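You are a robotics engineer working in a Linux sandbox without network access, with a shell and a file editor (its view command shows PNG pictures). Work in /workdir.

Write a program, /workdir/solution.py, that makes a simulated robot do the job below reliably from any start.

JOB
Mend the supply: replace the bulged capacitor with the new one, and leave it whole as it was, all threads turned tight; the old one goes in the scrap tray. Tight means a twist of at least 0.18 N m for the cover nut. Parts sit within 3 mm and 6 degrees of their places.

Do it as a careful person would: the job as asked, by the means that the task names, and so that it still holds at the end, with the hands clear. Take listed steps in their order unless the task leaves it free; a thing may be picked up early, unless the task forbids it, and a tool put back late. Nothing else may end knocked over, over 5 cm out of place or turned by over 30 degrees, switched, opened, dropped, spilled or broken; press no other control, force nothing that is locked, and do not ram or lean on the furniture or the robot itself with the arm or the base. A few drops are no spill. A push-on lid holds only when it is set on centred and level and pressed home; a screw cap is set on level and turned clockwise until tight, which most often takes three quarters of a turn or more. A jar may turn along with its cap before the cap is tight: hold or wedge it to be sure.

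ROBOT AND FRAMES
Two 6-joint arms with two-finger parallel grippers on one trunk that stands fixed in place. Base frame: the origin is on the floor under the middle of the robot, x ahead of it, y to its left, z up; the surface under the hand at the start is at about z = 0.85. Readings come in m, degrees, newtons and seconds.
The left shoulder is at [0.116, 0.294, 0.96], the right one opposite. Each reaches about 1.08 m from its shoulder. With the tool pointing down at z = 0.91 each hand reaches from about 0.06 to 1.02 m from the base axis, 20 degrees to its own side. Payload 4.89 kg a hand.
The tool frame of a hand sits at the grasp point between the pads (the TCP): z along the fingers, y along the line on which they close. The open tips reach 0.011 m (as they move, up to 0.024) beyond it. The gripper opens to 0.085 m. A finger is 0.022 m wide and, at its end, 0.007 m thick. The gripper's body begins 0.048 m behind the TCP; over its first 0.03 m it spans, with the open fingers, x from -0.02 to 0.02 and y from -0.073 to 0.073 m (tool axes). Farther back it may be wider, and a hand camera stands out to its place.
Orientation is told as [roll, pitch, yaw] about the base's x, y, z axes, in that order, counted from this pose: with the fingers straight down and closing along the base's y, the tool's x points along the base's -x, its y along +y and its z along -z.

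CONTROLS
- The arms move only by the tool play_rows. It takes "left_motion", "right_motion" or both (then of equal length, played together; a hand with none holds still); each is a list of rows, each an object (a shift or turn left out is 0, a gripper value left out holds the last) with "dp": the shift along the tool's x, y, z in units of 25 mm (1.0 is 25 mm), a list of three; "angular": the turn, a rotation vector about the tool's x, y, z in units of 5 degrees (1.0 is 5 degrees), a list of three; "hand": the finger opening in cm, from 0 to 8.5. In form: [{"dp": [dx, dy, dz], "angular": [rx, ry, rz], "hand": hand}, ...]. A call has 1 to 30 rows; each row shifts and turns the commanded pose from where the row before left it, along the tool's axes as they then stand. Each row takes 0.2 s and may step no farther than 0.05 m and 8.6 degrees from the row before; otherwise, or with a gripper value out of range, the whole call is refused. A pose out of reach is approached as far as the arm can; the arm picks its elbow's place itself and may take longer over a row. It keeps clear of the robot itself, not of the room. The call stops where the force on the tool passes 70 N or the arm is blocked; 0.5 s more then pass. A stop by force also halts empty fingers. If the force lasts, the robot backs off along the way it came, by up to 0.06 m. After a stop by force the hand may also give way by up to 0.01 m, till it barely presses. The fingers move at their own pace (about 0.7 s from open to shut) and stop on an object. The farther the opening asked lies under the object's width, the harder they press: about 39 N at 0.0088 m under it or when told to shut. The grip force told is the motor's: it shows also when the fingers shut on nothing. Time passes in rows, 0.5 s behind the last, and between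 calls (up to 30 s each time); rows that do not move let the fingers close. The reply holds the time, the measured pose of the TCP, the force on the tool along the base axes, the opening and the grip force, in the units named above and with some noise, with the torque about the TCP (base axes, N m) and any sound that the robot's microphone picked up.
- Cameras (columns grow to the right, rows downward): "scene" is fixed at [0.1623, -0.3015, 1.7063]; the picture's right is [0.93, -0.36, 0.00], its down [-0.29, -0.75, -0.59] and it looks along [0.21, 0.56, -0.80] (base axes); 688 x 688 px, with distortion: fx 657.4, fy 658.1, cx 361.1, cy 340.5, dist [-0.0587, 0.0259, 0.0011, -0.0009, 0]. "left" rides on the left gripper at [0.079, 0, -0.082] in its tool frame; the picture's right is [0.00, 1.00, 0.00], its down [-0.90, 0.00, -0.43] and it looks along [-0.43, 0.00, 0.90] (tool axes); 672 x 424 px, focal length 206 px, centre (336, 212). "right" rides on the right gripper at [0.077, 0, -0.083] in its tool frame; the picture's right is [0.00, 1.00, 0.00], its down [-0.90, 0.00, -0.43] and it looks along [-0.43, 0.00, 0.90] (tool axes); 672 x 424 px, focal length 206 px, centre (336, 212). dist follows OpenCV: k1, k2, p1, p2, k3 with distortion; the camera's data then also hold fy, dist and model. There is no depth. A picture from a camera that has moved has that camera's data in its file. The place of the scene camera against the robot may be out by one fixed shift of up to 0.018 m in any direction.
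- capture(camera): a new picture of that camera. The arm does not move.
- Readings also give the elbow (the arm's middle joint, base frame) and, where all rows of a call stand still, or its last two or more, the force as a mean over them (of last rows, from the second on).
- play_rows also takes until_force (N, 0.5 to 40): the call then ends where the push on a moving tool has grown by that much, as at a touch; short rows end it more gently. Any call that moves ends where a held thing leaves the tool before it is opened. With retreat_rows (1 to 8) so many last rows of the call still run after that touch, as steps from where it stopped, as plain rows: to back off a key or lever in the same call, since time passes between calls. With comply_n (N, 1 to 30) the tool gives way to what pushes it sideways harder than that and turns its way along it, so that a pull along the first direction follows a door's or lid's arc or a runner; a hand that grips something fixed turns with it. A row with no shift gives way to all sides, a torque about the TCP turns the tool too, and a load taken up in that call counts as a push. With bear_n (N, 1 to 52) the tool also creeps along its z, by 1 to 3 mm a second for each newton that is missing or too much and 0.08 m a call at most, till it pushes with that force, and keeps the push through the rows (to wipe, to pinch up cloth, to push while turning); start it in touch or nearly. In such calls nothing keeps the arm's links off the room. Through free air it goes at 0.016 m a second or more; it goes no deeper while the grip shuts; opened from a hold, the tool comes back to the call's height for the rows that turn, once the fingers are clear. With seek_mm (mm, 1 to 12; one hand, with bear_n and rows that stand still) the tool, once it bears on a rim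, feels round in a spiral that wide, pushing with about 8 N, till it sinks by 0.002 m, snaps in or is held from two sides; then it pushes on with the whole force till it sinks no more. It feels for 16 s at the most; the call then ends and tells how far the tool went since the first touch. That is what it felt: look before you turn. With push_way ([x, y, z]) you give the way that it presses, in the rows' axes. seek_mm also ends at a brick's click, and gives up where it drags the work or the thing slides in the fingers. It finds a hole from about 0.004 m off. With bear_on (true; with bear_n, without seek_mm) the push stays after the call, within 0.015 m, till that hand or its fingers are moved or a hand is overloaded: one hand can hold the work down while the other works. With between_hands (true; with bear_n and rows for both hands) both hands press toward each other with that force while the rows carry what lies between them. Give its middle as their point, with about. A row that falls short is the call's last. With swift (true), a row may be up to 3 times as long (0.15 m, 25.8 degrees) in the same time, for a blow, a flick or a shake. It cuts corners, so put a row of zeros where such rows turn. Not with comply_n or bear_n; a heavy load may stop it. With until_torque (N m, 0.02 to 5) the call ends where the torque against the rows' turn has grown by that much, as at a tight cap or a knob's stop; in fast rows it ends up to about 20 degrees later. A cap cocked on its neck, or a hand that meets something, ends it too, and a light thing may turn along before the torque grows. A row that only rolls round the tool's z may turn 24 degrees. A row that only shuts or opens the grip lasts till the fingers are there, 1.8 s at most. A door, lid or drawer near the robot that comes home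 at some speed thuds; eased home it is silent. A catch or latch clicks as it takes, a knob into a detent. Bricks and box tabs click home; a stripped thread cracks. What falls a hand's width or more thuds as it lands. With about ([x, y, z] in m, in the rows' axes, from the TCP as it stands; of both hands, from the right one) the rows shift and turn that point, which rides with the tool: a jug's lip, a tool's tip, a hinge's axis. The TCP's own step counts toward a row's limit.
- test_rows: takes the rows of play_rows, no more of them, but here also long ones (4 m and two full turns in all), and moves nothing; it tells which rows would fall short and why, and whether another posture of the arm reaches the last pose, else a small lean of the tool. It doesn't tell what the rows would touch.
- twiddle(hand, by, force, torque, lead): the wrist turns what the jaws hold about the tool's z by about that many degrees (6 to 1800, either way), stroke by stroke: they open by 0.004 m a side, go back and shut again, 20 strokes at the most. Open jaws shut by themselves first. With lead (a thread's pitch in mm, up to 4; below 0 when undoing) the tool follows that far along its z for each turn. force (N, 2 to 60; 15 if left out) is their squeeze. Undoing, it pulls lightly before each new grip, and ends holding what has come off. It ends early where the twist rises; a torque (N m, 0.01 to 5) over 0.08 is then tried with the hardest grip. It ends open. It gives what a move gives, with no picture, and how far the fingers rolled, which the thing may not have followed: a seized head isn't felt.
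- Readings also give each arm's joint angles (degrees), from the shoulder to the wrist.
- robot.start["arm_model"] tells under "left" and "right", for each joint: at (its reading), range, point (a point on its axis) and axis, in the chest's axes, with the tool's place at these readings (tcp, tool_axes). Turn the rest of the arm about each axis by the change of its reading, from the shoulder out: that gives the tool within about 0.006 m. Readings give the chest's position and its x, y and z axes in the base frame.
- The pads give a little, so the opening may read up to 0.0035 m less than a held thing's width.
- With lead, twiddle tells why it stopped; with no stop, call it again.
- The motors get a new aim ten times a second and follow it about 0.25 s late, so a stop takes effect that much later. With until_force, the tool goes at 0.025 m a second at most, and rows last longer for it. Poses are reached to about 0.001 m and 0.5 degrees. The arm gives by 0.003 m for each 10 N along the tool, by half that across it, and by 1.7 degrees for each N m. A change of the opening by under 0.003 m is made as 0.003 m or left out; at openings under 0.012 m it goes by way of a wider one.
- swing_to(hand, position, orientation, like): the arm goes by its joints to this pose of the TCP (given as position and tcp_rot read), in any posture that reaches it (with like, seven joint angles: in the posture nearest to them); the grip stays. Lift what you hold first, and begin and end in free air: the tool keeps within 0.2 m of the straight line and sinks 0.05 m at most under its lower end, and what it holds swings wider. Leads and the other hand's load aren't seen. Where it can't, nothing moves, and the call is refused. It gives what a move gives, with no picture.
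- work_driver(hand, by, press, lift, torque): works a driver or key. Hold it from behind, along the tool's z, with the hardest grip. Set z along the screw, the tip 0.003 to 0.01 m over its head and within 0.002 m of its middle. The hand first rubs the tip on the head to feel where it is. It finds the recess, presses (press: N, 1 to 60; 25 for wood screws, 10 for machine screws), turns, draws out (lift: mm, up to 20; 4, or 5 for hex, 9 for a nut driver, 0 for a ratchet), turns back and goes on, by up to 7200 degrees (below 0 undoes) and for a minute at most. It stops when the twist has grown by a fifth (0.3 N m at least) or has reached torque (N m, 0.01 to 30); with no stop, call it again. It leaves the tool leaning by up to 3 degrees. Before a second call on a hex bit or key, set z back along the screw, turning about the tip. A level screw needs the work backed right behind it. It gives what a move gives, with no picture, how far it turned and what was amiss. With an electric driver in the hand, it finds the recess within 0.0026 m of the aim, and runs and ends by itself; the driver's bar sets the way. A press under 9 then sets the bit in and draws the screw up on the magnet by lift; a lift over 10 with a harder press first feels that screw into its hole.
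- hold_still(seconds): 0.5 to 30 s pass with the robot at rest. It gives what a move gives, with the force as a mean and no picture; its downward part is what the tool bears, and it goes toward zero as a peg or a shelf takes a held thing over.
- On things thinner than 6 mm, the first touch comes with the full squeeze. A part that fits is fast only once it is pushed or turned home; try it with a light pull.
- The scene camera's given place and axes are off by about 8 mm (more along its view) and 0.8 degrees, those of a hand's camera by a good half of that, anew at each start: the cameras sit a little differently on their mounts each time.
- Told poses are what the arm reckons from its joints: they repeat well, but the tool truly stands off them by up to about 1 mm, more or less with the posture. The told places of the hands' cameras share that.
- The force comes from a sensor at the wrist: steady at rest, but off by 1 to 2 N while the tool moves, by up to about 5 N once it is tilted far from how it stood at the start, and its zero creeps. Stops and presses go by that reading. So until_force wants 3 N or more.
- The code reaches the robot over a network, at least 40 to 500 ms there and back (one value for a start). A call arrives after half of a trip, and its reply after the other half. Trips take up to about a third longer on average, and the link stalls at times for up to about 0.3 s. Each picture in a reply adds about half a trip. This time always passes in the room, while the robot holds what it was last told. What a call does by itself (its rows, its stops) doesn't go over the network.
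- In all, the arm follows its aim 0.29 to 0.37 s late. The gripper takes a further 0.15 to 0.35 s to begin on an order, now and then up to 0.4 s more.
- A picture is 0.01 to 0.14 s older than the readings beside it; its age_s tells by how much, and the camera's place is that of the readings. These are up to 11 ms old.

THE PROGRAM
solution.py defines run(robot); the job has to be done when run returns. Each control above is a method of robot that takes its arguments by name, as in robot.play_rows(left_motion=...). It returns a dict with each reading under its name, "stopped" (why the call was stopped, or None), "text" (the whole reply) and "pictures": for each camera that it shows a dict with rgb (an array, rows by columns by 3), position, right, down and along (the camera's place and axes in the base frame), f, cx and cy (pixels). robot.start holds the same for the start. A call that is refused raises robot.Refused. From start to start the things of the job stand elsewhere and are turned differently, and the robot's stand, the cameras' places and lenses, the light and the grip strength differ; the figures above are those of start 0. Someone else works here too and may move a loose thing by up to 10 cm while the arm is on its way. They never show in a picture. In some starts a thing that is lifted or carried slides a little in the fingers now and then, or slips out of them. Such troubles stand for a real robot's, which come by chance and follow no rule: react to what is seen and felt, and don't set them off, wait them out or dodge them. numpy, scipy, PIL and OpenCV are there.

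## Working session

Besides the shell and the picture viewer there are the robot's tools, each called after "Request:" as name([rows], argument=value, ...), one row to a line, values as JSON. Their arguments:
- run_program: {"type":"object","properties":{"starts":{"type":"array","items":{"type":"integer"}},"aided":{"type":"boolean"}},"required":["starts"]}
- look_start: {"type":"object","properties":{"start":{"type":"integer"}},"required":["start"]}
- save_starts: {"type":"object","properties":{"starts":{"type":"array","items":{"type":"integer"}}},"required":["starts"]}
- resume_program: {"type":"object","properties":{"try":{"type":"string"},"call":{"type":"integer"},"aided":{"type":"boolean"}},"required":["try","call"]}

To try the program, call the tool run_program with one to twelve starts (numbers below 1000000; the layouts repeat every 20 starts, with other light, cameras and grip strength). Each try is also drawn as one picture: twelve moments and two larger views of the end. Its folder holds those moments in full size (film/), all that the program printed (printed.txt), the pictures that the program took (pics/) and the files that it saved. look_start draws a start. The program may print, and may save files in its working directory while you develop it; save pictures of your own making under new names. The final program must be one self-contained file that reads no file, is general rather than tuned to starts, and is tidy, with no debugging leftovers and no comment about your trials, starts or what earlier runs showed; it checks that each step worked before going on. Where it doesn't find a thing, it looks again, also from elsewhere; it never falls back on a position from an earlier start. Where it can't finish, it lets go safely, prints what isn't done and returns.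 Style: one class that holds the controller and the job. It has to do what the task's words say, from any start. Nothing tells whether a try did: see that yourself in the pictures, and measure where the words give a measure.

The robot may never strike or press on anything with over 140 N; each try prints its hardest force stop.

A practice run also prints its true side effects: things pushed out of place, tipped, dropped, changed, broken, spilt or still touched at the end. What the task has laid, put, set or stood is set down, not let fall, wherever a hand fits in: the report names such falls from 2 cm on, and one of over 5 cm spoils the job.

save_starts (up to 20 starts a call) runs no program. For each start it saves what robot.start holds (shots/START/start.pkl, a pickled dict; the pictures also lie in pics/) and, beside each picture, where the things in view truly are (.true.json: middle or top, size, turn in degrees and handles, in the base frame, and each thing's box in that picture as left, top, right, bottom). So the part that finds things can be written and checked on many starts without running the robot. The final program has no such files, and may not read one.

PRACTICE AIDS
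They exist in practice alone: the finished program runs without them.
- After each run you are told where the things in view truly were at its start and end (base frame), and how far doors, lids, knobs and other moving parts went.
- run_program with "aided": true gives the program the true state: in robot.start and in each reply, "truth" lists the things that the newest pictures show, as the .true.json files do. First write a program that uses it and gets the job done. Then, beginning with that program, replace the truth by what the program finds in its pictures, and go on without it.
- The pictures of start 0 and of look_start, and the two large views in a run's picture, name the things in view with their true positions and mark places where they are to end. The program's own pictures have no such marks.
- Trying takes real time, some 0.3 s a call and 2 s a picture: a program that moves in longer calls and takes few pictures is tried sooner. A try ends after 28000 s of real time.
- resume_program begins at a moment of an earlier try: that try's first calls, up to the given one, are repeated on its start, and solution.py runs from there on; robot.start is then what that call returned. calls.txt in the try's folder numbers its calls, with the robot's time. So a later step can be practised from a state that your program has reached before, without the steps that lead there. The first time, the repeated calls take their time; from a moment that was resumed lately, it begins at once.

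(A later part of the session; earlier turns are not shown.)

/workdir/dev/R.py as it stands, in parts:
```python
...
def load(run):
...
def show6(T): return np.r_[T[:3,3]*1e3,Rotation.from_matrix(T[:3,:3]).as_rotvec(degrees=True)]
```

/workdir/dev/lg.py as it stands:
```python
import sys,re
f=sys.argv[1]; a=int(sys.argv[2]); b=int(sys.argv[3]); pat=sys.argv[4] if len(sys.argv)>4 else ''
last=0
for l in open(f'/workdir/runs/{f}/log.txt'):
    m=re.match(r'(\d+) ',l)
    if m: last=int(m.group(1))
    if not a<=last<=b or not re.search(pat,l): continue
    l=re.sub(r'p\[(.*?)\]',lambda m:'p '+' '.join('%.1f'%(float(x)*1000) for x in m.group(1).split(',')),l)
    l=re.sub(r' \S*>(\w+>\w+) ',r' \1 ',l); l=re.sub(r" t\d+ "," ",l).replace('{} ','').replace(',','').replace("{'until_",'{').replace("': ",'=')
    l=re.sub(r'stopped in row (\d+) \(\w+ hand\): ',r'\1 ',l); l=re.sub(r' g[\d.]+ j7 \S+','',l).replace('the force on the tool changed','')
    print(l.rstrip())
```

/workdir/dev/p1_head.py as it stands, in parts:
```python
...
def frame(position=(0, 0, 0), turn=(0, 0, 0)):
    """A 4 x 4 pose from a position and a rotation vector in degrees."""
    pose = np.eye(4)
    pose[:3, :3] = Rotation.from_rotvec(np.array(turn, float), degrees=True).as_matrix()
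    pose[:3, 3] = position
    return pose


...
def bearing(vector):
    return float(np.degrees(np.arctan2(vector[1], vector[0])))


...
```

Request:
run_program(starts=[20,21,22,27,31,34], aided=true)

```text
start 20: the program ran to its end; ended at 704 s after 346 calls; force stops 0; side effects: none; picture: runs/019_start20/film.png
truly, at the start (base frame, m): capacitor cover middle [0.366, 0.06, 0.908], turned -90.0 degrees; smoothing capacitor middle [0.366, 0.106, 0.89], turned -90.0 degrees; new capacitor middle [0.284, -0.046, 0.862], turned -28.0 degrees; cover nut middle [0.366, 0.142, 0.928], turned -90.0 degrees; cover nut middle [0.366, -0.022, 0.928], turned -90.0 degrees; scrap tray top [0.428, 0.281, 0.854], turned 121.0 degrees; tester cover middle [0.564, -0.078, 0.92], turned to -0.0 degrees (shut 0.0, open 100.0); tester start key middle [0.558, -0.165, 0.902], slid to -0.0 (shut 0.0, open 0.002); tester dial middle [0.618, -0.175, 0.909], turned to 0.0 degrees (shut 0.0, open 120.0); tester switch middle [0.555, -0.213, 0.908], slid to 0.0 (shut 0.0, open 0.014); capacitor tester middle [0.61, -0.14, 0.9], turned -90.0 degrees; parts scale tare button middle [0.539, 0.045, 0.869], slid to -0.0 (shut 0.0, open 0.002); print key middle [0.581, 0.335, 0.907], slid to -0.0 (shut 0.0, open 0.002); small foam holder middle [0.364, -0.144, 0.86], turned -83.0 degrees; printer switch middle [0.583, 0.267, 0.913], slid to 0.0 (shut 0.0, open 0.014); printer lid middle [0.653, 0.3, 0.908], turned to -0.0 degrees (shut 0.0, open 100.0)
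truly, at the end (base frame, m): capacitor cover middle [0.366, 0.061, 0.908], turned -90.0 degrees; smoothing capacitor middle [0.366, 0.106, 0.89], turned -90.0 degrees; new capacitor middle [0.366, 0.06, 0.89], turned -90.0 degrees; smoothing capacitor middle [0.366, 0.014, 0.89], turned -90.0 degrees; cover nut middle [0.366, 0.142, 0.928], turned 140.0 degrees; cover nut middle [0.448, -0.112, 0.858], turned -114.0 degrees; bulged capacitor middle [0.436, 0.265, 0.867], turned 31.0 degrees; scrap tray top [0.428, 0.281, 0.854], turned 121.0 degrees; tester cover middle [0.564, -0.078, 0.92], turned to -0.0 degrees (shut 0.0, open 100.0); tester start key middle [0.558, -0.165, 0.902], slid to -0.0 (shut 0.0, open 0.002); tester switch middle [0.555, -0.213, 0.908], slid to 0.0 (shut 0.0, open 0.014); tester dial middle [0.618, -0.175, 0.909], turned to 0.0 degrees (shut 0.0, open 120.0); capacitor tester middle [0.61, -0.14, 0.9], turned -90.0 degrees; parts scale tare button middle [0.539, 0.045, 0.869], slid to -0.0 (shut 0.0, open 0.002); small foam holder middle [0.364, -0.144, 0.86], turned -83.0 degrees; parts scale middle [0.625, 0.1, 0.859], turned -90.0 degrees
truly, parts that move: tester cover turns from 0 (shut) to 100 (open) degrees: -0 at the start, -0 to -0 on the way, -0 at the end; tester start key slides from 0 (shut) to 2 (open) mm: -0 at the start, -0 to -0 on the way, -0 at the end; tester dial turns from 0 (shut) to 120 (open) degrees: 0 at the start, 0 to 0 on the way, 0 at the end; tester switch slides from 0 (shut) to 14 (open) mm: 0 at the start, 0 to 0 on the way, 0 at the end; parts scale tare button slides from 0 (shut) to 2 (open) mm: -0 at the start, -0 to -0 on the way, -0 at the end; print key slides from 0 (shut) to 2 (open) mm: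 -0 at the start, -0 to -0 on the way, -0 at the end; printer switch slides from 0 (shut) to 14 (open) mm: 0 at the start, 0 to 0 on the way, 0 at the end; printer lid turns from 0 (shut) to 100 (open) degrees: -0 at the start, -0 to -0 on the way, -0 at the end
Trouble: the right hand did not get to where it was sent
Trouble: the right hand did not get to where it was sent
Trouble: the right hand did not get to where it was sent
Trouble: the right hand did not get to where it was sent
Trouble: the right hand did not get to where it was sent
Trouble: the right hand did not get to where it was sent
Trouble: the left hand did not get to where it was sent
Not done: tighten the right nut

start 21: the program ran to its end; ended at 758 s after 371 calls; force stops 0; side effects: none; picture: runs/019_start21/film.png
truly, at the start (base frame, m): capacitor cover middle [0.416, -0.04, 0.908], turned -90.0 degrees; smoothing capacitor middle [0.416, 0.006, 0.89], turned -90.0 degrees; new capacitor middle [0.329, -0.119, 0.862], turned -139.0 degrees; smoothing capacitor middle [0.416, -0.086, 0.89], turned -90.0 degrees; cover nut middle [0.416, 0.042, 0.928], turned -90.0 degrees; cover nut middle [0.416, -0.122, 0.928], turned -90.0 degrees; bulged capacitor middle [0.416, -0.04, 0.89], turned -90.0 degrees; scrap tray top [0.489, 0.191, 0.854], turned -111.0 degrees; tester cover middle [0.614, -0.178, 0.92], turned to -0.0 degrees (shut 0.0, open 100.0); print key middle [0.631, 0.235, 0.907], slid to -0.0 (shut 0.0, open 0.002); printer switch middle [0.633, 0.167, 0.913], slid to 0.0 (shut 0.0, open 0.014); tester start key middle [0.608, -0.265, 0.902], slid to -0.0 (shut 0.0, open 0.002); scrap tray middle [0.489, 0.191, 0.863], turned -111.0 degrees;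 tester switch middle [0.605, -0.313, 0.908], slid to 0.0 (shut 0.0, open 0.014); tester dial middle [0.668, -0.275, 0.909], turned to 0.0 degrees (shut 0.0, open 120.0); small foam holder middle [0.497, -0.226, 0.86], turned -96.0 degrees
truly, at the end (base frame, m): capacitor cover middle [0.415, -0.04, 0.908], turned -90.0 degrees; smoothing capacitor middle [0.416, 0.006, 0.89], turned -90.0 degrees; new capacitor middle [0.416, -0.04, 0.89], turned -90.0 degrees; smoothing capacitor middle [0.416, -0.086, 0.89], turned -90.0 degrees; cover nut middle [0.416, -0.122, 0.928], turned 85.0 degrees; cover nut middle [0.416, 0.042, 0.928], turned 131.0 degrees; bulged capacitor middle [0.481, 0.173, 0.867], turned -21.0 degrees; scrap tray top [0.488, 0.19, 0.854], turned -111.0 degrees; tester switch middle [0.605, -0.313, 0.908], slid to 0.0 (shut 0.0, open 0.014); tester start key middle [0.608, -0.265, 0.902], slid to -0.0 (shut 0.0, open 0.002); tester dial middle [0.668, -0.275, 0.909], turned to 0.0 degrees (shut 0.0, open 120.0); small foam holder middle [0.497, -0.226, 0.86], turned -96.0 degrees; 1000 microfarad 16 volt radial capacitor middle [0.62, 0.401, 0.86], turned 0.0 degrees; 1000 microfarad 16 volt radial capacitor middle [0.62, 0.375, 0.86], turned 8.0 degrees; reject tray middle [0.62, 0.375, 0.861], turned -90.0 degrees; 1000 microfarad 16 volt radial capacitor middle [0.62, 0.349, 0.86], turned 16.0 degrees
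truly, parts that move: tester cover turns from 0 (shut) to 100 (open) degrees: -0 at the start, -0 to -0 on the way, -0 at the end; print key slides from 0 (shut) to 2 (open) mm: -0 at the start, -0 to -0 on the way, -0 at the end; printer switch slides from 0 (shut) to 14 (open) mm: 0 at the start, 0 to 0 on the way, 0 at the end; tester start key slides from 0 (shut) to 2 (open) mm: -0 at the start, -0 to -0 on the way, -0 at the end; tester switch slides from 0 (shut) to 14 (open) mm: 0 at the start, 0 to 0 on the way, 0 at the end; tester dial turns from 0 (shut) to 120 (open) degrees: 0 at the start, 0 to 0 on the way, 0 at the end; parts scale tare button slides from 0 (shut) to 2 (open) mm: -0 at the start, -0 to -0 on the way, -0 at the end; printer lid turns from 0 (shut) to 100 (open) degrees: -0 at the start, -0 to -0 on the way, -0 at the end
Trouble: the grip on the left nut failed
Done.

start 22: the program ran to its end; ended at 808 s after 382 calls; force stops 0; side effects: none; picture: runs/019_start22/film.png
truly, at the start (base frame, m): capacitor cover middle [0.416, 0.06, 0.908], turned -90.0 degrees; smoothing capacitor middle [0.416, 0.106, 0.89], turned -90.0 degrees; new capacitor middle [0.498, -0.14, 0.862], turned -98.0 degrees; smoothing capacitor middle [0.416, 0.014, 0.89], turned -90.0 degrees; cover nut middle [0.416, 0.142, 0.928], turned -90.0 degrees; cover nut middle [0.416, -0.022, 0.928], turned -90.0 degrees; bulged capacitor middle [0.416, 0.06, 0.89], turned -90.0 degrees; scrap tray top [0.432, 0.282, 0.854], turned -66.0 degrees; print key middle [0.631, 0.335, 0.907], slid to -0.0 (shut 0.0, open 0.002); printer switch middle [0.633, 0.267, 0.913], slid to 0.0 (shut 0.0, open 0.014); printer lid middle [0.703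, 0.3, 0.908], turned to -0.0 degrees (shut 0.0, open 100.0); label printer middle [0.661, 0.3, 0.877], turned -90.0 degrees; 1000 microfarad 16 volt radial capacitor middle [0.62, 0.449, 0.86], turned 16.0 degrees; 1000 microfarad 16 volt radial capacitor middle [0.62, 0.475, 0.86], turned 8.0 degrees; reject tray middle [0.62, 0.475, 0.861], turned -90.0 degrees; 1000 microfarad 16 volt radial capacitor middle [0.62, 0.501, 0.86], turned 0.0 degrees
truly, at the end (base frame, m): capacitor cover middle [0.415, 0.06, 0.908], turned -90.0 degrees; smoothing capacitor middle [0.416, 0.106, 0.89], turned -90.0 degrees; new capacitor middle [0.416, 0.06, 0.89], turned -90.0 degrees; smoothing capacitor middle [0.416, 0.014, 0.89], turned -90.0 degrees; cover nut middle [0.416, 0.142, 0.928], turned 56.0 degrees; cover nut middle [0.416, -0.022, 0.928], turned -179.0 degrees; bulged capacitor middle [0.424, 0.298, 0.867], turned -156.0 degrees; scrap tray top [0.431, 0.283, 0.854], turned -66.0 degrees; 1000 microfarad 16 volt radial capacitor middle [0.62, 0.475, 0.86], turned 8.0 degrees; print key middle [0.631, 0.335, 0.907], slid to -0.0 (shut 0.0, open 0.002); 1000 microfarad 16 volt radial capacitor middle [0.62, 0.501, 0.86], turned 0.0 degrees; 1000 microfarad 16 volt radial capacitor middle [0.62, 0.449, 0.86], turned 16.0 degrees; reject tray middle [0.62, 0.475, 0.861], turned -90.0 degrees; scrap tray middle [0.431, 0.283, 0.863], turned -66.0 degrees; printer switch middle [0.633, 0.267, 0.913], slid to 0.0 (shut 0.0, open 0.014); tester switch middle [0.605, -0.213, 0.908], slid to 0.0 (shut 0.0, open 0.014)
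truly, parts that move: print key slides from 0 (shut) to 2 (open) mm: -0 at the start, -0 to -0 on the way, -0 at the end; printer switch slides from 0 (shut) to 14 (open) mm: 0 at the start, 0 to 0 on the way, 0 at the end; printer lid turns from 0 (shut) to 100 (open) degrees: -0 at the start, -0 to -0 on the way, -0 at the end; tester switch slides from 0 (shut) to 14 (open) mm: 0 at the start, 0 to 0 on the way, 0 at the end; parts scale tare button slides from 0 (shut) to 2 (open) mm: -0 at the start, -0 to -0 on the way, -0 at the end; tester cover turns from 0 (shut) to 100 (open) degrees: -0 at the start, -0 to -0 on the way, -0 at the end; tester start key slides from 0 (shut) to 2 (open) mm: -0 at the start, -0 to -0 on the way, -0 at the end; tester dial turns from 0 (shut) to 120 (open) degrees: 0 at the start, 0 to 0 on the way, 0 at the end
Done.

start 27: the program ran to its end; ended at 820 s after 382 calls; force stops 0; side effects: none; picture: runs/019_start27/film.png
truly, at the start (base frame, m): capacitor cover middle [0.366, 0.01, 0.908], turned -90.0 degrees; smoothing capacitor middle [0.366, 0.056, 0.89], turned -90.0 degrees; new capacitor middle [0.369, -0.213, 0.862], turned -53.0 degrees; smoothing capacitor middle [0.366, -0.036, 0.89], turned -90.0 degrees; cover nut middle [0.366, 0.092, 0.928], turned -90.0 degrees; cover nut middle [0.366, -0.072, 0.928], turned -90.0 degrees; bulged capacitor middle [0.366, 0.01, 0.89], turned -90.0 degrees; scrap tray top [0.348, 0.245, 0.854], turned -74.0 degrees; print key middle [0.581, 0.285, 0.907], slid to -0.0 (shut 0.0, open 0.002); printer switch middle [0.583, 0.217, 0.913], slid to 0.0 (shut 0.0, open 0.014); tester cover middle [0.564, -0.128, 0.92], turned to -0.0 degrees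 (shut 0.0, open 100.0); printer lid middle [0.653, 0.25, 0.908], turned to -0.0 degrees (shut 0.0, open 100.0); tester start key middle [0.558, -0.215, 0.902], slid to -0.0 (shut 0.0, open 0.002); label printer middle [0.611, 0.25, 0.877], turned -90.0 degrees; tester switch middle [0.555, -0.263, 0.908], slid to 0.0 (shut 0.0, open 0.014); tester dial middle [0.618, -0.225, 0.909], turned to 0.0 degrees (shut 0.0, open 120.0)
truly, at the end (base frame, m): capacitor cover middle [0.366, 0.011, 0.908], turned -90.0 degrees; smoothing capacitor middle [0.366, 0.056, 0.89], turned -90.0 degrees; new capacitor middle [0.366, 0.01, 0.89], turned -90.0 degrees; smoothing capacitor middle [0.366, -0.036, 0.89], turned -90.0 degrees; cover nut middle [0.366, 0.092, 0.928], turned -25.0 degrees; cover nut middle [0.366, -0.072, 0.928], turned 119.0 degrees; bulged capacitor middle [0.346, 0.245, 0.877], turned -74.0 degrees; scrap tray top [0.348, 0.245, 0.854], turned -74.0 degrees; tester switch middle [0.555, -0.263, 0.908], slid to 0.0 (shut 0.0, open 0.014); 1000 microfarad 16 volt radial capacitor middle [0.57, 0.451, 0.86], turned 0.0 degrees; 1000 microfarad 16 volt radial capacitor middle [0.57, 0.425, 0.86], turned 8.0 degrees; reject tray middle [0.57, 0.425, 0.861], turned -90.0 degrees; 1000 microfarad 16 volt radial capacitor middle [0.57, 0.399, 0.86], turned 16.0 degrees; tester start key middle [0.558, -0.215, 0.902], slid to -0.0 (shut 0.0, open 0.002); print key middle [0.581, 0.285, 0.907], slid to -0.0 (shut 0.0, open 0.002); tester dial middle [0.618, -0.225, 0.909], turned to 0.0 degrees (shut 0.0, open 120.0)
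truly, parts that move: print key slides from 0 (shut) to 2 (open) mm: -0 at the start, -0 to -0 on the way, -0 at the end; printer switch slides from 0 (shut) to 14 (open) mm: 0 at the start, 0 to 0 on the way, 0 at the end; tester cover turns from 0 (shut) to 100 (open) degrees: -0 at the start, -0 to -0 on the way, -0 at the end; printer lid turns from 0 (shut) to 100 (open) degrees: -0 at the start, -0 to -0 on the way, -0 at the end; tester start key slides from 0 (shut) to 2 (open) mm: -0 at the start, -0 to -0 on the way, -0 at the end; tester switch slides from 0 (shut) to 14 (open) mm: 0 at the start, 0 to 0 on the way, 0 at the end; tester dial turns from 0 (shut) to 120 (open) degrees: 0 at the start, 0 to 0 on the way, 0 at the end; parts scale tare button slides from 0 (shut) to 2 (open) mm: -0 at the start, -0 to -0 on the way, -0 at the end
Trouble: something is in the way of the cover
Done.

start 31: the program ran to its end; ended at 874 s after 393 calls; force stops 0; side effects: none; picture: runs/019_start31/film.png
truly, at the start (base frame, m): capacitor cover middle [0.366, -0.04, 0.908], turned -90.0 degrees; smoothing capacitor middle [0.366, 0.006, 0.89], turned -90.0 degrees; new capacitor middle [0.345, -0.289, 0.862], turned 31.0 degrees; smoothing capacitor middle [0.366, -0.086, 0.89], turned -90.0 degrees; cover nut middle [0.366, 0.042, 0.928], turned -90.0 degrees; cover nut middle [0.366, -0.122, 0.928], turned -90.0 degrees; bulged capacitor middle [0.366, -0.04, 0.89], turned -90.0 degrees; scrap tray top [0.348, 0.179, 0.854], turned -84.0 degrees; tester switch middle [0.555, -0.313, 0.908], slid to 0.0 (shut 0.0, open 0.014); tester start key middle [0.558, -0.265, 0.902], slid to -0.0 (shut 0.0, open 0.002); tester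 dial middle [0.618, -0.275, 0.909], turned to 0.0 degrees (shut 0.0, open 120.0); tester cover middle [0.564, -0.178, 0.92], turned to -0.0 degrees (shut 0.0, open 100.0); capacitor tester middle [0.61, -0.24, 0.9], turned -90.0 degrees; printer switch middle [0.583, 0.167, 0.913], slid to 0.0 (shut 0.0, open 0.014); print key middle [0.581, 0.235, 0.907], slid to -0.0 (shut 0.0, open 0.002); printer lid middle [0.653, 0.2, 0.908], turned to -0.0 degrees (shut 0.0, open 100.0)
truly, at the end (base frame, m): capacitor cover middle [0.367, -0.041, 0.908], turned -90.0 degrees; smoothing capacitor middle [0.366, 0.006, 0.89], turned -90.0 degrees; new capacitor middle [0.366, -0.04, 0.89], turned -90.0 degrees; smoothing capacitor middle [0.366, -0.086, 0.89], turned -90.0 degrees; cover nut middle [0.366, 0.042, 0.928], turned 122.0 degrees; cover nut middle [0.46, -0.222, 0.858], turned -46.0 degrees; bulged capacitor middle [0.349, 0.16, 0.867], turned -173.0 degrees; scrap tray top [0.348, 0.178, 0.854], turned -84.0 degrees; tester cover middle [0.564, -0.178, 0.92], turned to -0.0 degrees (shut 0.0, open 100.0); tester start key middle [0.558, -0.265, 0.902], slid to -0.0 (shut 0.0, open 0.002); tester switch middle [0.555, -0.313, 0.908], slid to 0.0 (shut 0.0, open 0.014); tester dial middle [0.618, -0.275, 0.909], turned to 0.0 degrees (shut 0.0, open 120.0); capacitor tester middle [0.61, -0.24, 0.9], turned -90.0 degrees; parts scale tare button middle [0.539, -0.055, 0.869], slid to -0.0 (shut 0.0, open 0.002); small foam holder middle [0.364, -0.227, 0.86], turned -122.0 degrees; parts scale middle [0.625, 0.0, 0.859], turned -90.0 degrees
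truly, parts that move: tester switch slides from 0 (shut) to 14 (open) mm: 0 at the start, 0 to 0 on the way, 0 at the end; tester start key slides from 0 (shut) to 2 (open) mm: -0 at the start, -0 to -0 on the way, -0 at the end; tester dial turns from 0 (shut) to 120 (open) degrees: 0 at the start, 0 to 0 on the way, 0 at the end; tester cover turns from 0 (shut) to 100 (open) degrees: -0 at the start, -0 to -0 on the way, -0 at the end; printer switch slides from 0 (shut) to 14 (open) mm: 0 at the start, 0 to 0 on the way, 0 at the end; print key slides from 0 (shut) to 2 (open) mm: -0 at the start, -0 to -0 on the way, -0 at the end; printer lid turns from 0 (shut) to 100 (open) degrees: -0 at the start, -0 to -0 on the way, -0 at the end; parts scale tare button slides from 0 (shut) to 2 (open) mm: -0 at the start, -0 to -0 on the way, -0 at the end
Trouble: the right hand did not get to where it was sent
Trouble: the right hand did not get to where it was sent
Trouble: the right hand did not get to where it was sent
Trouble: the right hand did not get to where it was sent
Trouble: the right hand did not get to where it was sent
Trouble: the right hand did not get to where it was sent
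Trouble: the left hand did not get to where it was sent
Not done: tighten the right nut

start 34: the program ran to its end; ended at 1037 s after 484 calls; force stops 0; side effects: none; picture: runs/019_start34/film.png
truly, at the start (base frame, m): capacitor cover middle [0.466, -0.04, 0.908], turned -90.0 degrees; smoothing capacitor middle [0.466, 0.006, 0.89], turned -90.0 degrees; new capacitor middle [0.543, -0.174, 0.862], turned -137.0 degrees; smoothing capacitor middle [0.466, -0.086, 0.89], turned -90.0 degrees; cover nut middle [0.466, 0.042, 0.928], turned -90.0 degrees; cover nut middle [0.466, -0.122, 0.928], turned -90.0 degrees; bulged capacitor middle [0.466, -0.04, 0.89], turned -90.0 degrees; scrap tray top [0.524, 0.169, 0.854], turned -70.0 degrees; tester switch middle [0.655, -0.313, 0.908], slid to 0.0 (shut 0.0, open 0.014); print key middle [0.681, 0.235, 0.907], slid to -0.0 (shut 0.0, open 0.002); tester start key middle [0.658, -0.265, 0.902], slid to -0.0 (shut 0.0, open 0.002); tester dial middle [0.718, -0.275, 0.909], turned to 0.0 degrees (shut 0.0, open 120.0); printer switch middle [0.683, 0.167, 0.913], slid to 0.0 (shut 0.0, open 0.014); printer lid middle [0.753, 0.2, 0.908], turned to -0.0 degrees (shut 0.0, open 100.0); 1000 microfarad 16 volt radial capacitor middle [0.67, 0.349, 0.86], turned 16.0 degrees; tester cover middle [0.664, -0.178, 0.92], turned to -0.0 degrees (shut 0.0, open 100.0)
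truly, at the end (base frame, m): capacitor cover middle [0.465, -0.039, 0.908], turned -90.0 degrees; smoothing capacitor middle [0.466, 0.006, 0.89], turned -90.0 degrees; new capacitor middle [0.466, -0.04, 0.89], turned -90.0 degrees; smoothing capacitor middle [0.466, -0.086, 0.89], turned -90.0 degrees; cover nut middle [0.466, 0.042, 0.928], turned 47.0 degrees; cover nut middle [0.466, -0.122, 0.928], turned -148.0 degrees; bulged capacitor middle [0.529, 0.149, 0.867], turned 21.0 degrees; scrap tray top [0.524, 0.168, 0.854], turned -69.0 degrees; tester switch middle [0.655, -0.313, 0.908], slid to 0.0 (shut 0.0, open 0.014); small foam holder middle [0.444, -0.261, 0.86], turned -95.0 degrees; tester start key middle [0.658, -0.265, 0.902], slid to -0.0 (shut 0.0, open 0.002); tester dial middle [0.718, -0.275, 0.909], turned to 0.0 degrees (shut 0.0, open 120.0); tester cover middle [0.664, -0.178, 0.92], turned to -0.0 degrees (shut 0.0, open 100.0); capacitor tester middle [0.71, -0.24, 0.9], turned -90.0 degrees
truly, parts that move: tester switch slides from 0 (shut) to 14 (open) mm: 0 at the start, 0 to 0 on the way, 0 at the end; print key slides from 0 (shut) to 2 (open) mm: -0 at the start, -0 to -0 on the way, -0 at the end; tester start key slides from 0 (shut) to 2 (open) mm: -0 at the start, -0 to -0 on the way, -0 at the end; tester dial turns from 0 (shut) to 120 (open) degrees: 0 at the start, 0 to 0 on the way, 0 at the end; printer switch slides from 0 (shut) to 14 (open) mm: 0 at the start, 0 to 0 on the way, 0 at the end; printer lid turns from 0 (shut) to 100 (open) degrees: -0 at the start, -0 to -0 on the way, -0 at the end; tester cover turns from 0 (shut) to 100 (open) degrees: -0 at the start, -0 to -0 on the way, -0 at the end; parts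 scale tare button slides from 0 (shut) to 2 (open) mm: -0 at the start, -0 to -0 on the way, -0 at the end
Trouble: the cover slipped out of the right hand
Trouble: the right nut does not go onto its stud
Done.
```

```bash
cd /workdir/dev && cat > tr.py <<'E'
import sys,subprocess,re
for run in sys.argv[2:]:
    L=subprocess.run(['python3','lg.py',run,'0','9999'],capture_output=True,text=True).stdout.split('\n')
    seen=set()
    for i,l in enumerate(L):
        if 'TROUBLE' in l and l not in seen:
            seen.add(l); print('==',run); print('\n'.join(x[:170] for x in L[i-int(sys.argv[1]):i+1]))
E
python3 tr.py 5 019_start20 019_start21 019_start27 019_start34; for s in 20 21 22 27 31 34; do echo == $s; grep NOTE ../runs/019_start$s/log.txt | grep -v -e STEP -e TROUBLE | cut -c6- | tr -s ' ' | tr '\n' ';' | cut -c1-1100; echo; done
```

```text
== 019_start20
276 PIC right attempt>put_on_nut>grip_on_stud>look
277 r travel>move p 527.7 -111.0 1046.0 r[-0.1 0.0 0.2] F[-0.9 -0.3 0.1] M[0.03 -0.13 -0.04] w0.0851
278 PIC right attempt>put_on_nut>fetch_nut>search>look_down_on>look
279 r travel>move p 524.7 -112.1 983.5 r[-0.1 0.0 0.4] F[-0.6 -0.3 0.8] M[0.04 -0.08 -0.03] w0.0851
280 r travel>move p 526.0 -110.3 933.2 r[1.0 -0.3 0.4] F[-0.8 2.2 15.5] M[0.64 -0.06 -0.03] w0.0858
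NOTE TROUBLE the right hand did not get to where it was sent
== 019_start21
233 PIC right attempt>put_on_nut>fetch_nut>look_down_on>look
234 r fetch_nut>move p 408.2 -281.9 910.3 r[0.4 0.1 0.4] F[0.7 0.0 0.2] M[0.04 0.1 0.0] w0.0399
235 r fetch_nut>feel {force=4.0} p 408.2 -282.1 875.2 r[0.4 0.1 0.4] F[-0.3 0.3 0.0] M[-0.01 -0.03 0.02] w0.0399
236 r grasp>fingers p 408.3 -282.0 875.2 r[0.4 0.1 0.4] F[-0.2 0.3 -0.2] M[-0.01 -0.03 0.02] w0.0
237 r grasp>fingers p 408.3 -282.0 875.2 r[0.4 0.1 0.4] F[-0.1 0.3 -0.3] M[-0.01 -0.01 0.01] w0.0381
NOTE TROUBLE the grip on the left nut failed
== 019_start27
231 r travel>move p 512.0 -344.2 1046.7 r[-0.1 -0.4 0.2] F[-0.2 -0.3 0.0] M[0.04 -0.04 0.03] w0.0851
232 PIC right attempt>put_on_cover>search>look_down_on>look
233 r travel>move p 435.1 -345.2 983.7 r[-0.5 -0.1 90.3] F[0.5 0.0 0.4] M[0.0 0.08 0.01] w0.068
234 r travel>move p 435.9 -345.5 909.5 r[-0.5 -0.1 90.3] F[0.1 -0.2 0.6] M[0.03 0.01 0.02] w0.068
235 r grip_cover>feel {force=4.0} p 436.6 -345.5 890.7 r[-0.4 -0.1 90.3] F[0.2 0.5 1.0] M[-0.07 0.08 0.02] w0.068 STOP 9
NOTE TROUBLE something is in the way of the cover
== 019_start34
251 r travel>move p 435.2 -443.6 910.8 r[-0.1 0.0 89.9] F[-1.4 1.4 -0.6] M[-0.19 -0.19 0.0] w0.0679
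252 r grip_cover>feel {force=4.0} p 434.9 -444.1 875.6 r[-0.1 0.1 89.9] F[-0.4 0.8 -0.9] M[-0.11 -0.06 0.0] w0.0679
253 PIC right attempt>put_on_cover>grip_cover>look
254 r grasp>fingers p 435.0 -444.1 875.8 r[-0.1 0.1 89.9] F[-1.9 0.6 2.7] M[0.21 0.05 0.04] w0.0441
255 r rise>move p 434.7 -443.2 971.3 r[-0.4 0.2 89.9] F[-1.1 0.6 -0.8] M[-0.08 -0.14 -0.02] w0.0307 STOP 5 the held thing left the tool;
NOTE TROUBLE the cover slipped out of the right hand
== 019_start34
NOTE nut high 0.0046 [-0.006  0.     0.   ]
403 r is_pinned>move p 460.3 -120.6 956.3 r[0.1 0.2 165.2] F[-0.1 0.8 0.4] M[-0.11 -0.01 -0.01] w0.0255
404 r attempt>put_on_nut>set_on_stud>is_pinned><genexpr>>feel {force=4.0} p 458.8 -125.0 956.2 r[0.1 0.2 165.2] F[-0.1 0.8 -0.6] M[-0.12 0.01 -0.01] w0.0255
405 r is_pinned>move p 460.4 -120.6 956.2 r[0.1 0.2 165.2] F[-0.5 0.4 -0.5] M[-0.05 -0.06 -0.01] w0.0255
406 r set_on_stud>move p 459.8 -119.9 959.0 r[0.1 0.2 165.2] F[-0.6 0.5 -0.7] M[-0.07 -0.07 -0.02] w0.0255
NOTE TROUBLE the right nut does not go onto its stud
== 20
brown [0.0293 0.1816 0.0248];blue [ 0.2804 -0.0403];across -0.0116 0.0103;gaps [0.0325 0.0325] [ 0.279 -0.0436 0.8618] -26.5651;hover blue 0.31079823;in right [ 0.58 -1.2 -0.64 0.14 0.63 90. ];held [-1.38 -0.18 -1.27 0.05 0.62 1. ];slid 0.8462 [ 0.2727 0.0411 -0. ];deep -0.0007 -0.0008;cover high 0.0001 [0. 0. 0.] [ 1.48 0.36 0.31 0.14 0.58 -89.82];nut high 0.0005 [0. 0. 0.];torque 0.16 0.4711;torque 0.16 0.4688;torque 0.14 0.4672;torque 0.11 0.4647;torque 0.17 0.4627;torque 0.2 0.4605;torque 0.14 0.4591;torque 0.15 0.4575;torque 0.23 0.4558;torque 0.21 0.455;torque 0.2 0.4544;torque 0.2 0.453;torque 0.25 0.4522;

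== 21
brown [0.1172 0.2761 0.1195];blue [-0.0839 0.2715];across -0.0108 0.0111;gaps [0.0325 0.0325] [ 0.3312 -0.1175 0.8626] -139.6355;hover blue 0.21312565;in right [ 0.08 0.7 0.07 0.01 0.33 89. ];held [-1.3 -0.05 0.17 0.04 0.13 -1. ];slid 0.8197 [ 0.2061 -0.0109 0. ];deep -0.0011 -0.0011;cover high 0.0117 [0. 0. 0.] [ 0.44 0.24 -0.34 0.08 0.73 -90.16];cover high 0.0121 [0.0017 0. 0. ] [ 0.45 0.24 -0.35 0.14 0.74 -90.15];cover high 0.0003 [-0.0017 0. 0. ] [ 0.45 0.23 -0.36 0.17 0.75 -90.14];nut high 0.0027 [0. 0. 0.];torque 0.2 0.4122;torque 0.22 0.4105;torque 0.24 0.4097;torque 0.21 0.4088;torque 0.24 0.408;torque 0.26 0.4069;nut high 0.0006 [0. 0. 0.];torque 0.1 0.4325;torque 0.15 0.4155;torque 0.15 0.4133;torque 0.18 0.4105;torque 0.15 0.4097;torque 0.14 0.4083;torque 0.18 0.4061;torque 0.14 0.4047;torque 0.18 0.4036;torque 0.19 0.4011;torque 0.21 0.4002;torque 0.18 0.3988;torque 0.18 0.3975;torque 0.21 0.3961;torque 0.2 0.3947;torque 0.2 0.3938;torque 0.14 0.393;torque 0.2 0.3916;torque 0.22 0.3905;torque 0.15 0.39;torque 0.19 0.3888;torque 0.22 0.388;torque 0.21 0.3869;torque 0.21 0.

== 22
brown [0.0985 0.2599 0.086 ];blue [ 0.2339 -0.0686];across -0.0115 0.0109;gaps [0.0325 0.0325] [ 0.4941 -0.1403 0.8632] -7.125;hover blue 0.24199554;in right [ 0.92 -0.65 0.74 -0.15 -0.18 78. ];held [-1.49 -0.02 -0.62 0.04 0.43 -7. ];slid 0.8594 [ 0.1691 -0.0817 0.0002];deep -0.005 -0.0111;cover high 0.0001 [0. 0. 0.] [ -0.46 -0.49 0.08 -0.09 0.28 -89.57];nut high 0.0014 [0. 0. 0.];torque 0.13 0.4597;torque 0.12 0.4586;torque 0.16 0.4533;torque 0.16 0.4516;torque 0.13 0.4497;torque 0.18 0.4469;torque 0.18 0.4466;torque 0.2 0.445;torque 0.17 0.4444;torque 0.2 0.443;torque 0.21 0.4427;torque 0.18 0.4422;torque 0.21 0.4411;torque 0.21 0.44;torque 0.15 0.4391;torque 0.22 0.4375;torque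 0.16 0.4363;torque 0.23 0.435;torque 0.22 0.4341;torque 0.22 0.433;torque 0.22 0.4322;torque 0.26 0.4308;nut high 0.0018 [0. 0. 0.];torque 0.13 -0.375;torque 0.09 -0.3795;torque 0.14 -0.3892;torque 0.16 -0.3909;torque 0.15 -0.3925;torque 0.16 -0.3939;torque 0.14 -0.3953;torque 0.18 -0.397;torque 0.21 -0.3984;torque 0.23 -0.3995;torque 0.21 -0.3998;torque 0.23 -0.4012;torque 0.21 -0.402;torque 0.2 -0.4023;to

== 27
brown [0.0823 0.2427 0.0792];blue [ 0.2961 -0.0628];across -0.0119 0.0109;gaps [0.0055 0.0325] [ 0.3654 -0.2142 0.8618] 37.3039;blue [ 0.289 -0.0687];across -0.0116 0.0112;gaps [0.0215 0.0325] [ 0.3733 -0.2247 0.8618] 36.8699;hover blue 0.2750882;in right [ -0.15 -0.27 -0.01 -0.28 0.17 -10. ];held [ -2.85 -0.35 -1.4 0.05 0.92 -102. ];slid 0.8772 [ 0.1135 0.1434 -0.0006];deep -0.0012 -0.0012;cover high -0.0005 [0. 0. 0.] [ 1.98 0.17 0.56 0.01 0.29 -90.09];nut high -0.0002 [0. 0. 0.];torque 0.22 0.4608;torque 0.22 0.4569;torque 0.22 0.4552;torque 0.23 0.4541;torque 0.21 0.4538;torque 0.24 0.4522;torque 0.24 0.4508;torque 0.24 0.4494;torque 0.24 0.4483;torque 0.26 0.4469;nut high 0.0011 [0. 0. 0.];torque 0.11 0.4294;torque 0.14 0.425;torque 0.13 0.4227;torque 0.15 0.4205;torque 0.16 0.4197;torque 0.15 0.4188;torque 0.17 0.4166;torque 0.17 0.4155;torque 0.19 0.4141;torque 0.17 0.413;torque 0.19 0.4111;torque 0.19 0.4102;torque 0.2 0.4088;torque 0.21 0.408;torque 0.22 0.4066;torque 0.2 0.4055;torque 0.22 0.4047;torque 0.19 0.4036;torque 0.21 0.4027;torque 0.22 0.4016;torque 0.19 0.4008;to

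== 31
brown [0.0735 0.2245 0.0738];blue [ 0.2864 -0.0812];across -0.011 0.011;gaps [0.0035 0.0325] [ 0.3419 -0.2909 0.8627] 31.7595;blue [ 0.3095 -0.0778];across -0.0114 0.0114;gaps [0.0135 0.0325] [ 0.3473 -0.3003 0.8627] 31.2637;hover blue 0.29229265;in right [ 0.69 0.16 0.04 0.12 -0.11 26. ];held [ 0.35 0.17 -0.71 -0.06 0.44 -62. ];slid 0.8136 [ 0.1997 0.1239 -0.0005];deep -0.0011 -0.0012;cover high 0.0117 [0. 0. 0.] [ -0.45 -0.66 1.07 0.13 0.79 -90.02];cover high -0.0003 [0.0017 0. 0. ] [ -0.44 -0.66 1.06 0.18 0.78 -90.02];nut high 0.0058 [0. 0. 0.];nut high 0.0059 [0.003 0. 0. ];nut high 0.0033 [-0.003 0. 0. ];torque 0.15 0.4461;torque 0.16 0.4422;torque 0.17 0.4408;torque 0.14 0.4397;torque 0.19 0.4369;torque 0.2 0.4358;torque 0.2 0.4347;torque 0.2 0.4336;torque 0.19 0.4327;torque 0.2 0.4316;torque 0.21 0.4305;torque 0.21 0.4294;torque 0.21 0.4286;torque 0.22 0.4275;torque 0.22 0.4263;torque 0.21 0.4255;torque 0.2 0.4247;torque 0.23 0.4236;torque 0.23 0.4225;torque 0.25 0.4213;

== 34
brown [0.1359 0.3031 0.1451];blue [-0.0835 0.1596];across -0.0087 0.009;gaps [0.0325 0.0035] [ 0.5426 -0.1774 0.8628] 132.8789;blue [-0.0878 0.1601];across -0.0115 0.0112;gaps [0.0325 0.0085] [ 0.5352 -0.1848 0.8628] 132.7093;blue [-0.0844 0.1727];across -0.0103 0.0096;gaps [0.0325 0.0205] [ 0.5251 -0.1938 0.8628] 133.4518;hover blue 0.18931742;in right [ 1.31 0.02 0.09 -0.16 0.43 -103. ];held [ -2.42 -0.18 -1.44 0.09 0.63 168. ];slid 1.0 [-0.0216 0.0039 0.0001];deep -0.0009 -0.0013;cover high -0.0001 [0. 0. 0.] [ 1.61 -0.08 3.46 -0.01 0.93 -90.1 ];nut high 0.0033 [0. 0. 0.];nut high 0.0 [0.003 0. 0. ];torque 0.13 0.4708;torque 0.14 0.4638;torque 0.14 0.4611;torque 0.17 0.458;torque 0.19 0.4566;torque 0.19 0.455;torque 0.11 0.4536;torque 0.18 0.4502;torque 0.15 0.4488;torque 0.19 0.4472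;torque 0.2 0.4452;torque 0.2 0.4441;torque 0.17 0.4433;torque 0.2 0.4416;torque 0.22 0.44;torque 0.22 0.4397;torque 0.19 0.4391;torque 0.16 0.4388;torque 0.24 0.4375;torque 0.24 0.4363;torque 0.13 0.4352;torque 0.24 0.4341;torque 0.15 0.433;torque 0.26 0.4319;nut high 0.0048 [0. 0. 0.];nut high 0.0045
```

```bash
cd /workdir/dev && cat > t7.py <<'E'
from R import *
for s in (20,21,22,27,31,34):
    m,P=load(f'019_start{s}')
    C=np.array([t for t in m.truth0 if t['name']=='capacitor cover'][0]['centre'])+[0,0,.012]
    print('==',s,'R',(m.supply['right'][:3,3]-C)*1e3,round(bearing(m.supply['right'][:3,0]),2),'L',(m.supply['left'][:3,3]-C)*1e3,round(bearing(m.supply['left'][:3,0]),2),'home',show6(frame(-C)@m.cover_home))
    def pr(r,ref,tag):
        o=r['o']; h=r['hand']; print('  ',tag,r['n'],(np.array(o[h+'_position'])-ref)*1e3,o[h+'_tcp_rot'],o[h+'_force'])
    R_=[r for r in m.rec if r['name']!='capture']
    for i,r in enumerate(R_):
        w=r['where']
        if 'take_off_cover' in w and 'grasp' in w: pr(r,C,'off')
        if 'put_on_cover>lower' in w and r['o']['stopped']: pr(r,C,'on ')
        if 'put_on_cover>release' in w: pr(r,C,'rel')
    for y in (-.082,.082):
        S=C+[0,y,0]
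        rs=[r for r in R_ if ('unscrew>twist' in r['where'] or 'unscrew>regrip>grasp' in r['where']) and abs(r['o']['right_position'][1]-S[1])<.01]
        for k in ('twist','grasp'):
            q=[r for r in rs if k in r['where']]
            print('   stud',y,k,(np.mean([r['o']['right_position'] for r in q],0)-S)[:2]*1e3,np.mean([r['o']['right_force'] for r in q],0))
        q=[r for r in R_ if 'set_on_stud>lower' in r['where'] and r['o']['stopped'] and abs(r['o']['right_position'][1]-S[1])<.01]
        print('     on:',[tuple(np.round((np.array(r['o']['right_position'])-S-[0,0,.0303])*1e3,1).tolist()) for r in q])
E
python3 t7.py
```

```text
== 20 R [-0.95  0.05 -0.65] 0.0 L [0.77 0.67 0.15] -0.04 home [-0.95 -0.73  0.43 -0.06  0.11 -0.04]
   off 119 [-1.3 -0.4  0.9] [-0.1, 0.0, 90.1] [2.3, 1.3, 0.8]
   on  217 [0.5 1.4 0.8] [0.2, -0.3, 90.3] [-0.4, 0.2, 1.0]
   rel 218 [0.4 1.3 0.6] [0.1, -0.8, 90.3] [-1.2, -0.5, 0.6]
   stud -0.082 twist [-0.24  0.12] [ 2.84 -1.34  2.19]
   stud -0.082 grasp [-0.12 -0.01] [ 1.99 -0.91  0.36]
     on: []
   stud 0.082 twist [0.31 0.26] [ 3.04 -2.    2.02]
   stud 0.082 grasp [-0.06  0.67] [ 2.09 -0.71  0.47]
     on: [(-0.7, 0.2, -0.2), (-0.7, 0.2, -0.2)]
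== 21 R [-0.21  0.21  0.08] -0.03 L [-0.55 -0.39  0.21] -0.12 home [ 0.22 -0.63  0.88 -0.51  0.14 -0.07]
   off 115 [-0.5  0.   1.1] [0.1, 0.2, 90.0] [-0.9, 0.4, 1.4]
   on  214 [ 1.4  0.1 12.2] [0.4, -0.1, 89.7] [-0.6, 0.1, -0.5]
   on  219 [ 2.1 -0.3 12.6] [0.4, -0.2, 89.6] [-0.8, 0.1, 0.8]
   on  224 [-0.6 -0.4  0.8] [0.1, -0.2, 89.7] [-1.0, -0.6, 1.0]
   rel 225 [-0.6 -0.4  0.9] [0.1, -0.2, 89.7] [-1.1, -0.9, 0.5]
   stud -0.082 twist [-0.09  0.07] [-0.94  0.17  2.8 ]
   stud -0.082 grasp [-0.01  0.07] [-0.44  0.73  0.63]
     on: [(0.4, -0.1, 0.7), (0.4, -0.1, 0.7)]
   stud 0.082 twist [0.34 0.06] [-2.66 -1.93  2.42]
   stud 0.082 grasp [0.1  0.46] [-2.86  0.5   0.59]
     on: [(0.5, 0.3, 2.8), (0.5, 0.3, 0.4)]
== 22 R [-0.04 -0.2   0.69] 0.03 L [0.01 0.4  0.4 ] -0.03 home [-0.4  -0.94  1.42 -0.42 -0.11  0.02]
   off 119 [0.1 0.2 1.6] [0.1, 0.0, 89.9] [-0.7, -0.6, 1.1]
   on  219 [-0.7 -1.   1.6] [0.0, 0.1, 90.6] [-0.1, 0.5, 0.9]
   rel 220 [-0.7 -1.   1.5] [0.0, 0.1, 90.6] [-0.1, 0.3, 0.9]
   stud -0.082 twist [-0.2   0.15] [-0.99  0.16  3.23]
   stud -0.082 grasp [-0.13  0.16] [-1.77  0.8   0.87]
     on: [(-0.3, -0.2, 2.5), (-0.4, -0.4, 2.8)]
   stud 0.082 twist [0.01 0.24] [-5.84  0.61  2.82]
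   stud 0.082 grasp [0.03 0.26] [-5.04  0.39  1.54]
     on: [(-0.7, 0.2, 2.1), (-0.7, 0.2, 2.1)]
== 27 R [-1.07  0.93 -0.66] 0.15 L [0.14 0.22 0.66] 0.09 home [-0.93 -0.2   0.66 -0.15  0.    0.11]
   off 123 [0.2 1.3 1.1] [0.5, -0.2, 90.0] [0.8, -0.1, -0.2]
   on  256 [-0.9  2.1  0.7] [-0.1, 0.0, 89.8] [0.2, 0.6, 0.9]
   rel 257 [-0.9  2.1  0.7] [-0.1, 0.0, 89.8] [0.2, 0.2, 0.5]
   stud -0.082 twist [-0.32  0.49] [ 3.65 -1.46  2.44]
   stud -0.082 grasp [-0.31  0.54] [ 2.86 -1.1   0.26]
     on: [(0.4, 0.6, 0.4), (0.4, 0.6, 0.4)]
   stud 0.082 twist [0.04 0.59] [ 4.94 -1.95  1.56]
   stud 0.082 grasp [-0.56  1.04] [ 3.81 -0.28  0.27]
     on: [(-0.7, 0.4, -0.9), (-0.7, 0.5, -0.9)]
== 31 R [ 0.12 -0.68  0.2 ] -0.07 L [-0.09  0.03  0.57] 0.06 home [ 0.48 -1.26  0.7  -0.66  0.01 -0.08]
   off 115 [ 0.  -0.1  1.7] [0.1, -0.1, 89.9] [0.2, 0.5, 0.0]
   on  236 [-2.2 -1.9 13.5] [0.1, -0.2, 90.3] [-0.1, 0.6, 1.0]
   on  241 [ 0.7 -1.8  1.5] [0.1, -0.1, 89.8] [-0.8, 0.5, 0.1]
   rel 242 [ 0.7 -1.8  1.5] [0.1, -0.1, 89.8] [-0.7, 0.7, 0.4]
   stud -0.082 twist [-0.1  -0.19] [-1.15  0.65  2.94]
   stud -0.082 grasp [-0.04 -0.34] [-0.6   1.06  0.33]
     on: []
   stud 0.082 twist [-0.48 -0.43] [-2.55  2.8   1.79]
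   stud 0.082 grasp [-0.03 -0.89] [-2.1   1.17  0.44]
     on: [(1.3, -0.9, 6.0), (3.2, -0.2, 6.1), (-1.7, -0.7, 3.5), (-1.4, -0.4, 0.7)]
== 34 R [-0.7   0.2   0.27] 0.04 L [-0.23 -0.04  0.34] 0.05 home [-0.29 -0.51  0.91 -0.66 -0.03  0.08]
   off 119 [-0.2  0.2  2.3] [0.2, -0.1, 89.8] [-0.8, 0.7, -0.1]
   on  275 [-0.6  0.8  4.3] [0.0, -0.1, 90.2] [-0.3, -0.5, 0.1]
   rel 276 [-0.7  0.8  4.2] [0.0, -0.1, 90.2] [-0.8, 0.2, -0.3]
   stud -0.082 twist [-0.02 -0.09] [ 1.09 -2.14  2.23]
   stud -0.082 grasp [0.07 0.06] [ 1.3  -1.01 -0.06]
     on: [(0.6, 0.3, 5.1), (2.8, -0.3, 4.8), (-3.1, 0.5, 3.9), (-2.7, -2.4, 4.9), (0.7, 3.1, 4.8), (4.5, -1.2, 4.8), (-5.8, 1.5, 4.9), (-1.1, -0.1, 2.8), (-0.8, 0.2, 3.0)]
   stud 0.082 twist [ 0.61 -0.04] [ 1.61 -2.04  1.29]
   stud 0.082 grasp [0.15 0.62] [ 1.65 -0.1  -0.3 ]
     on: [(0.2, 0.0, 3.6), (0.7, 0.1, 0.3), (0.7, 0.1, 0.3)]
```

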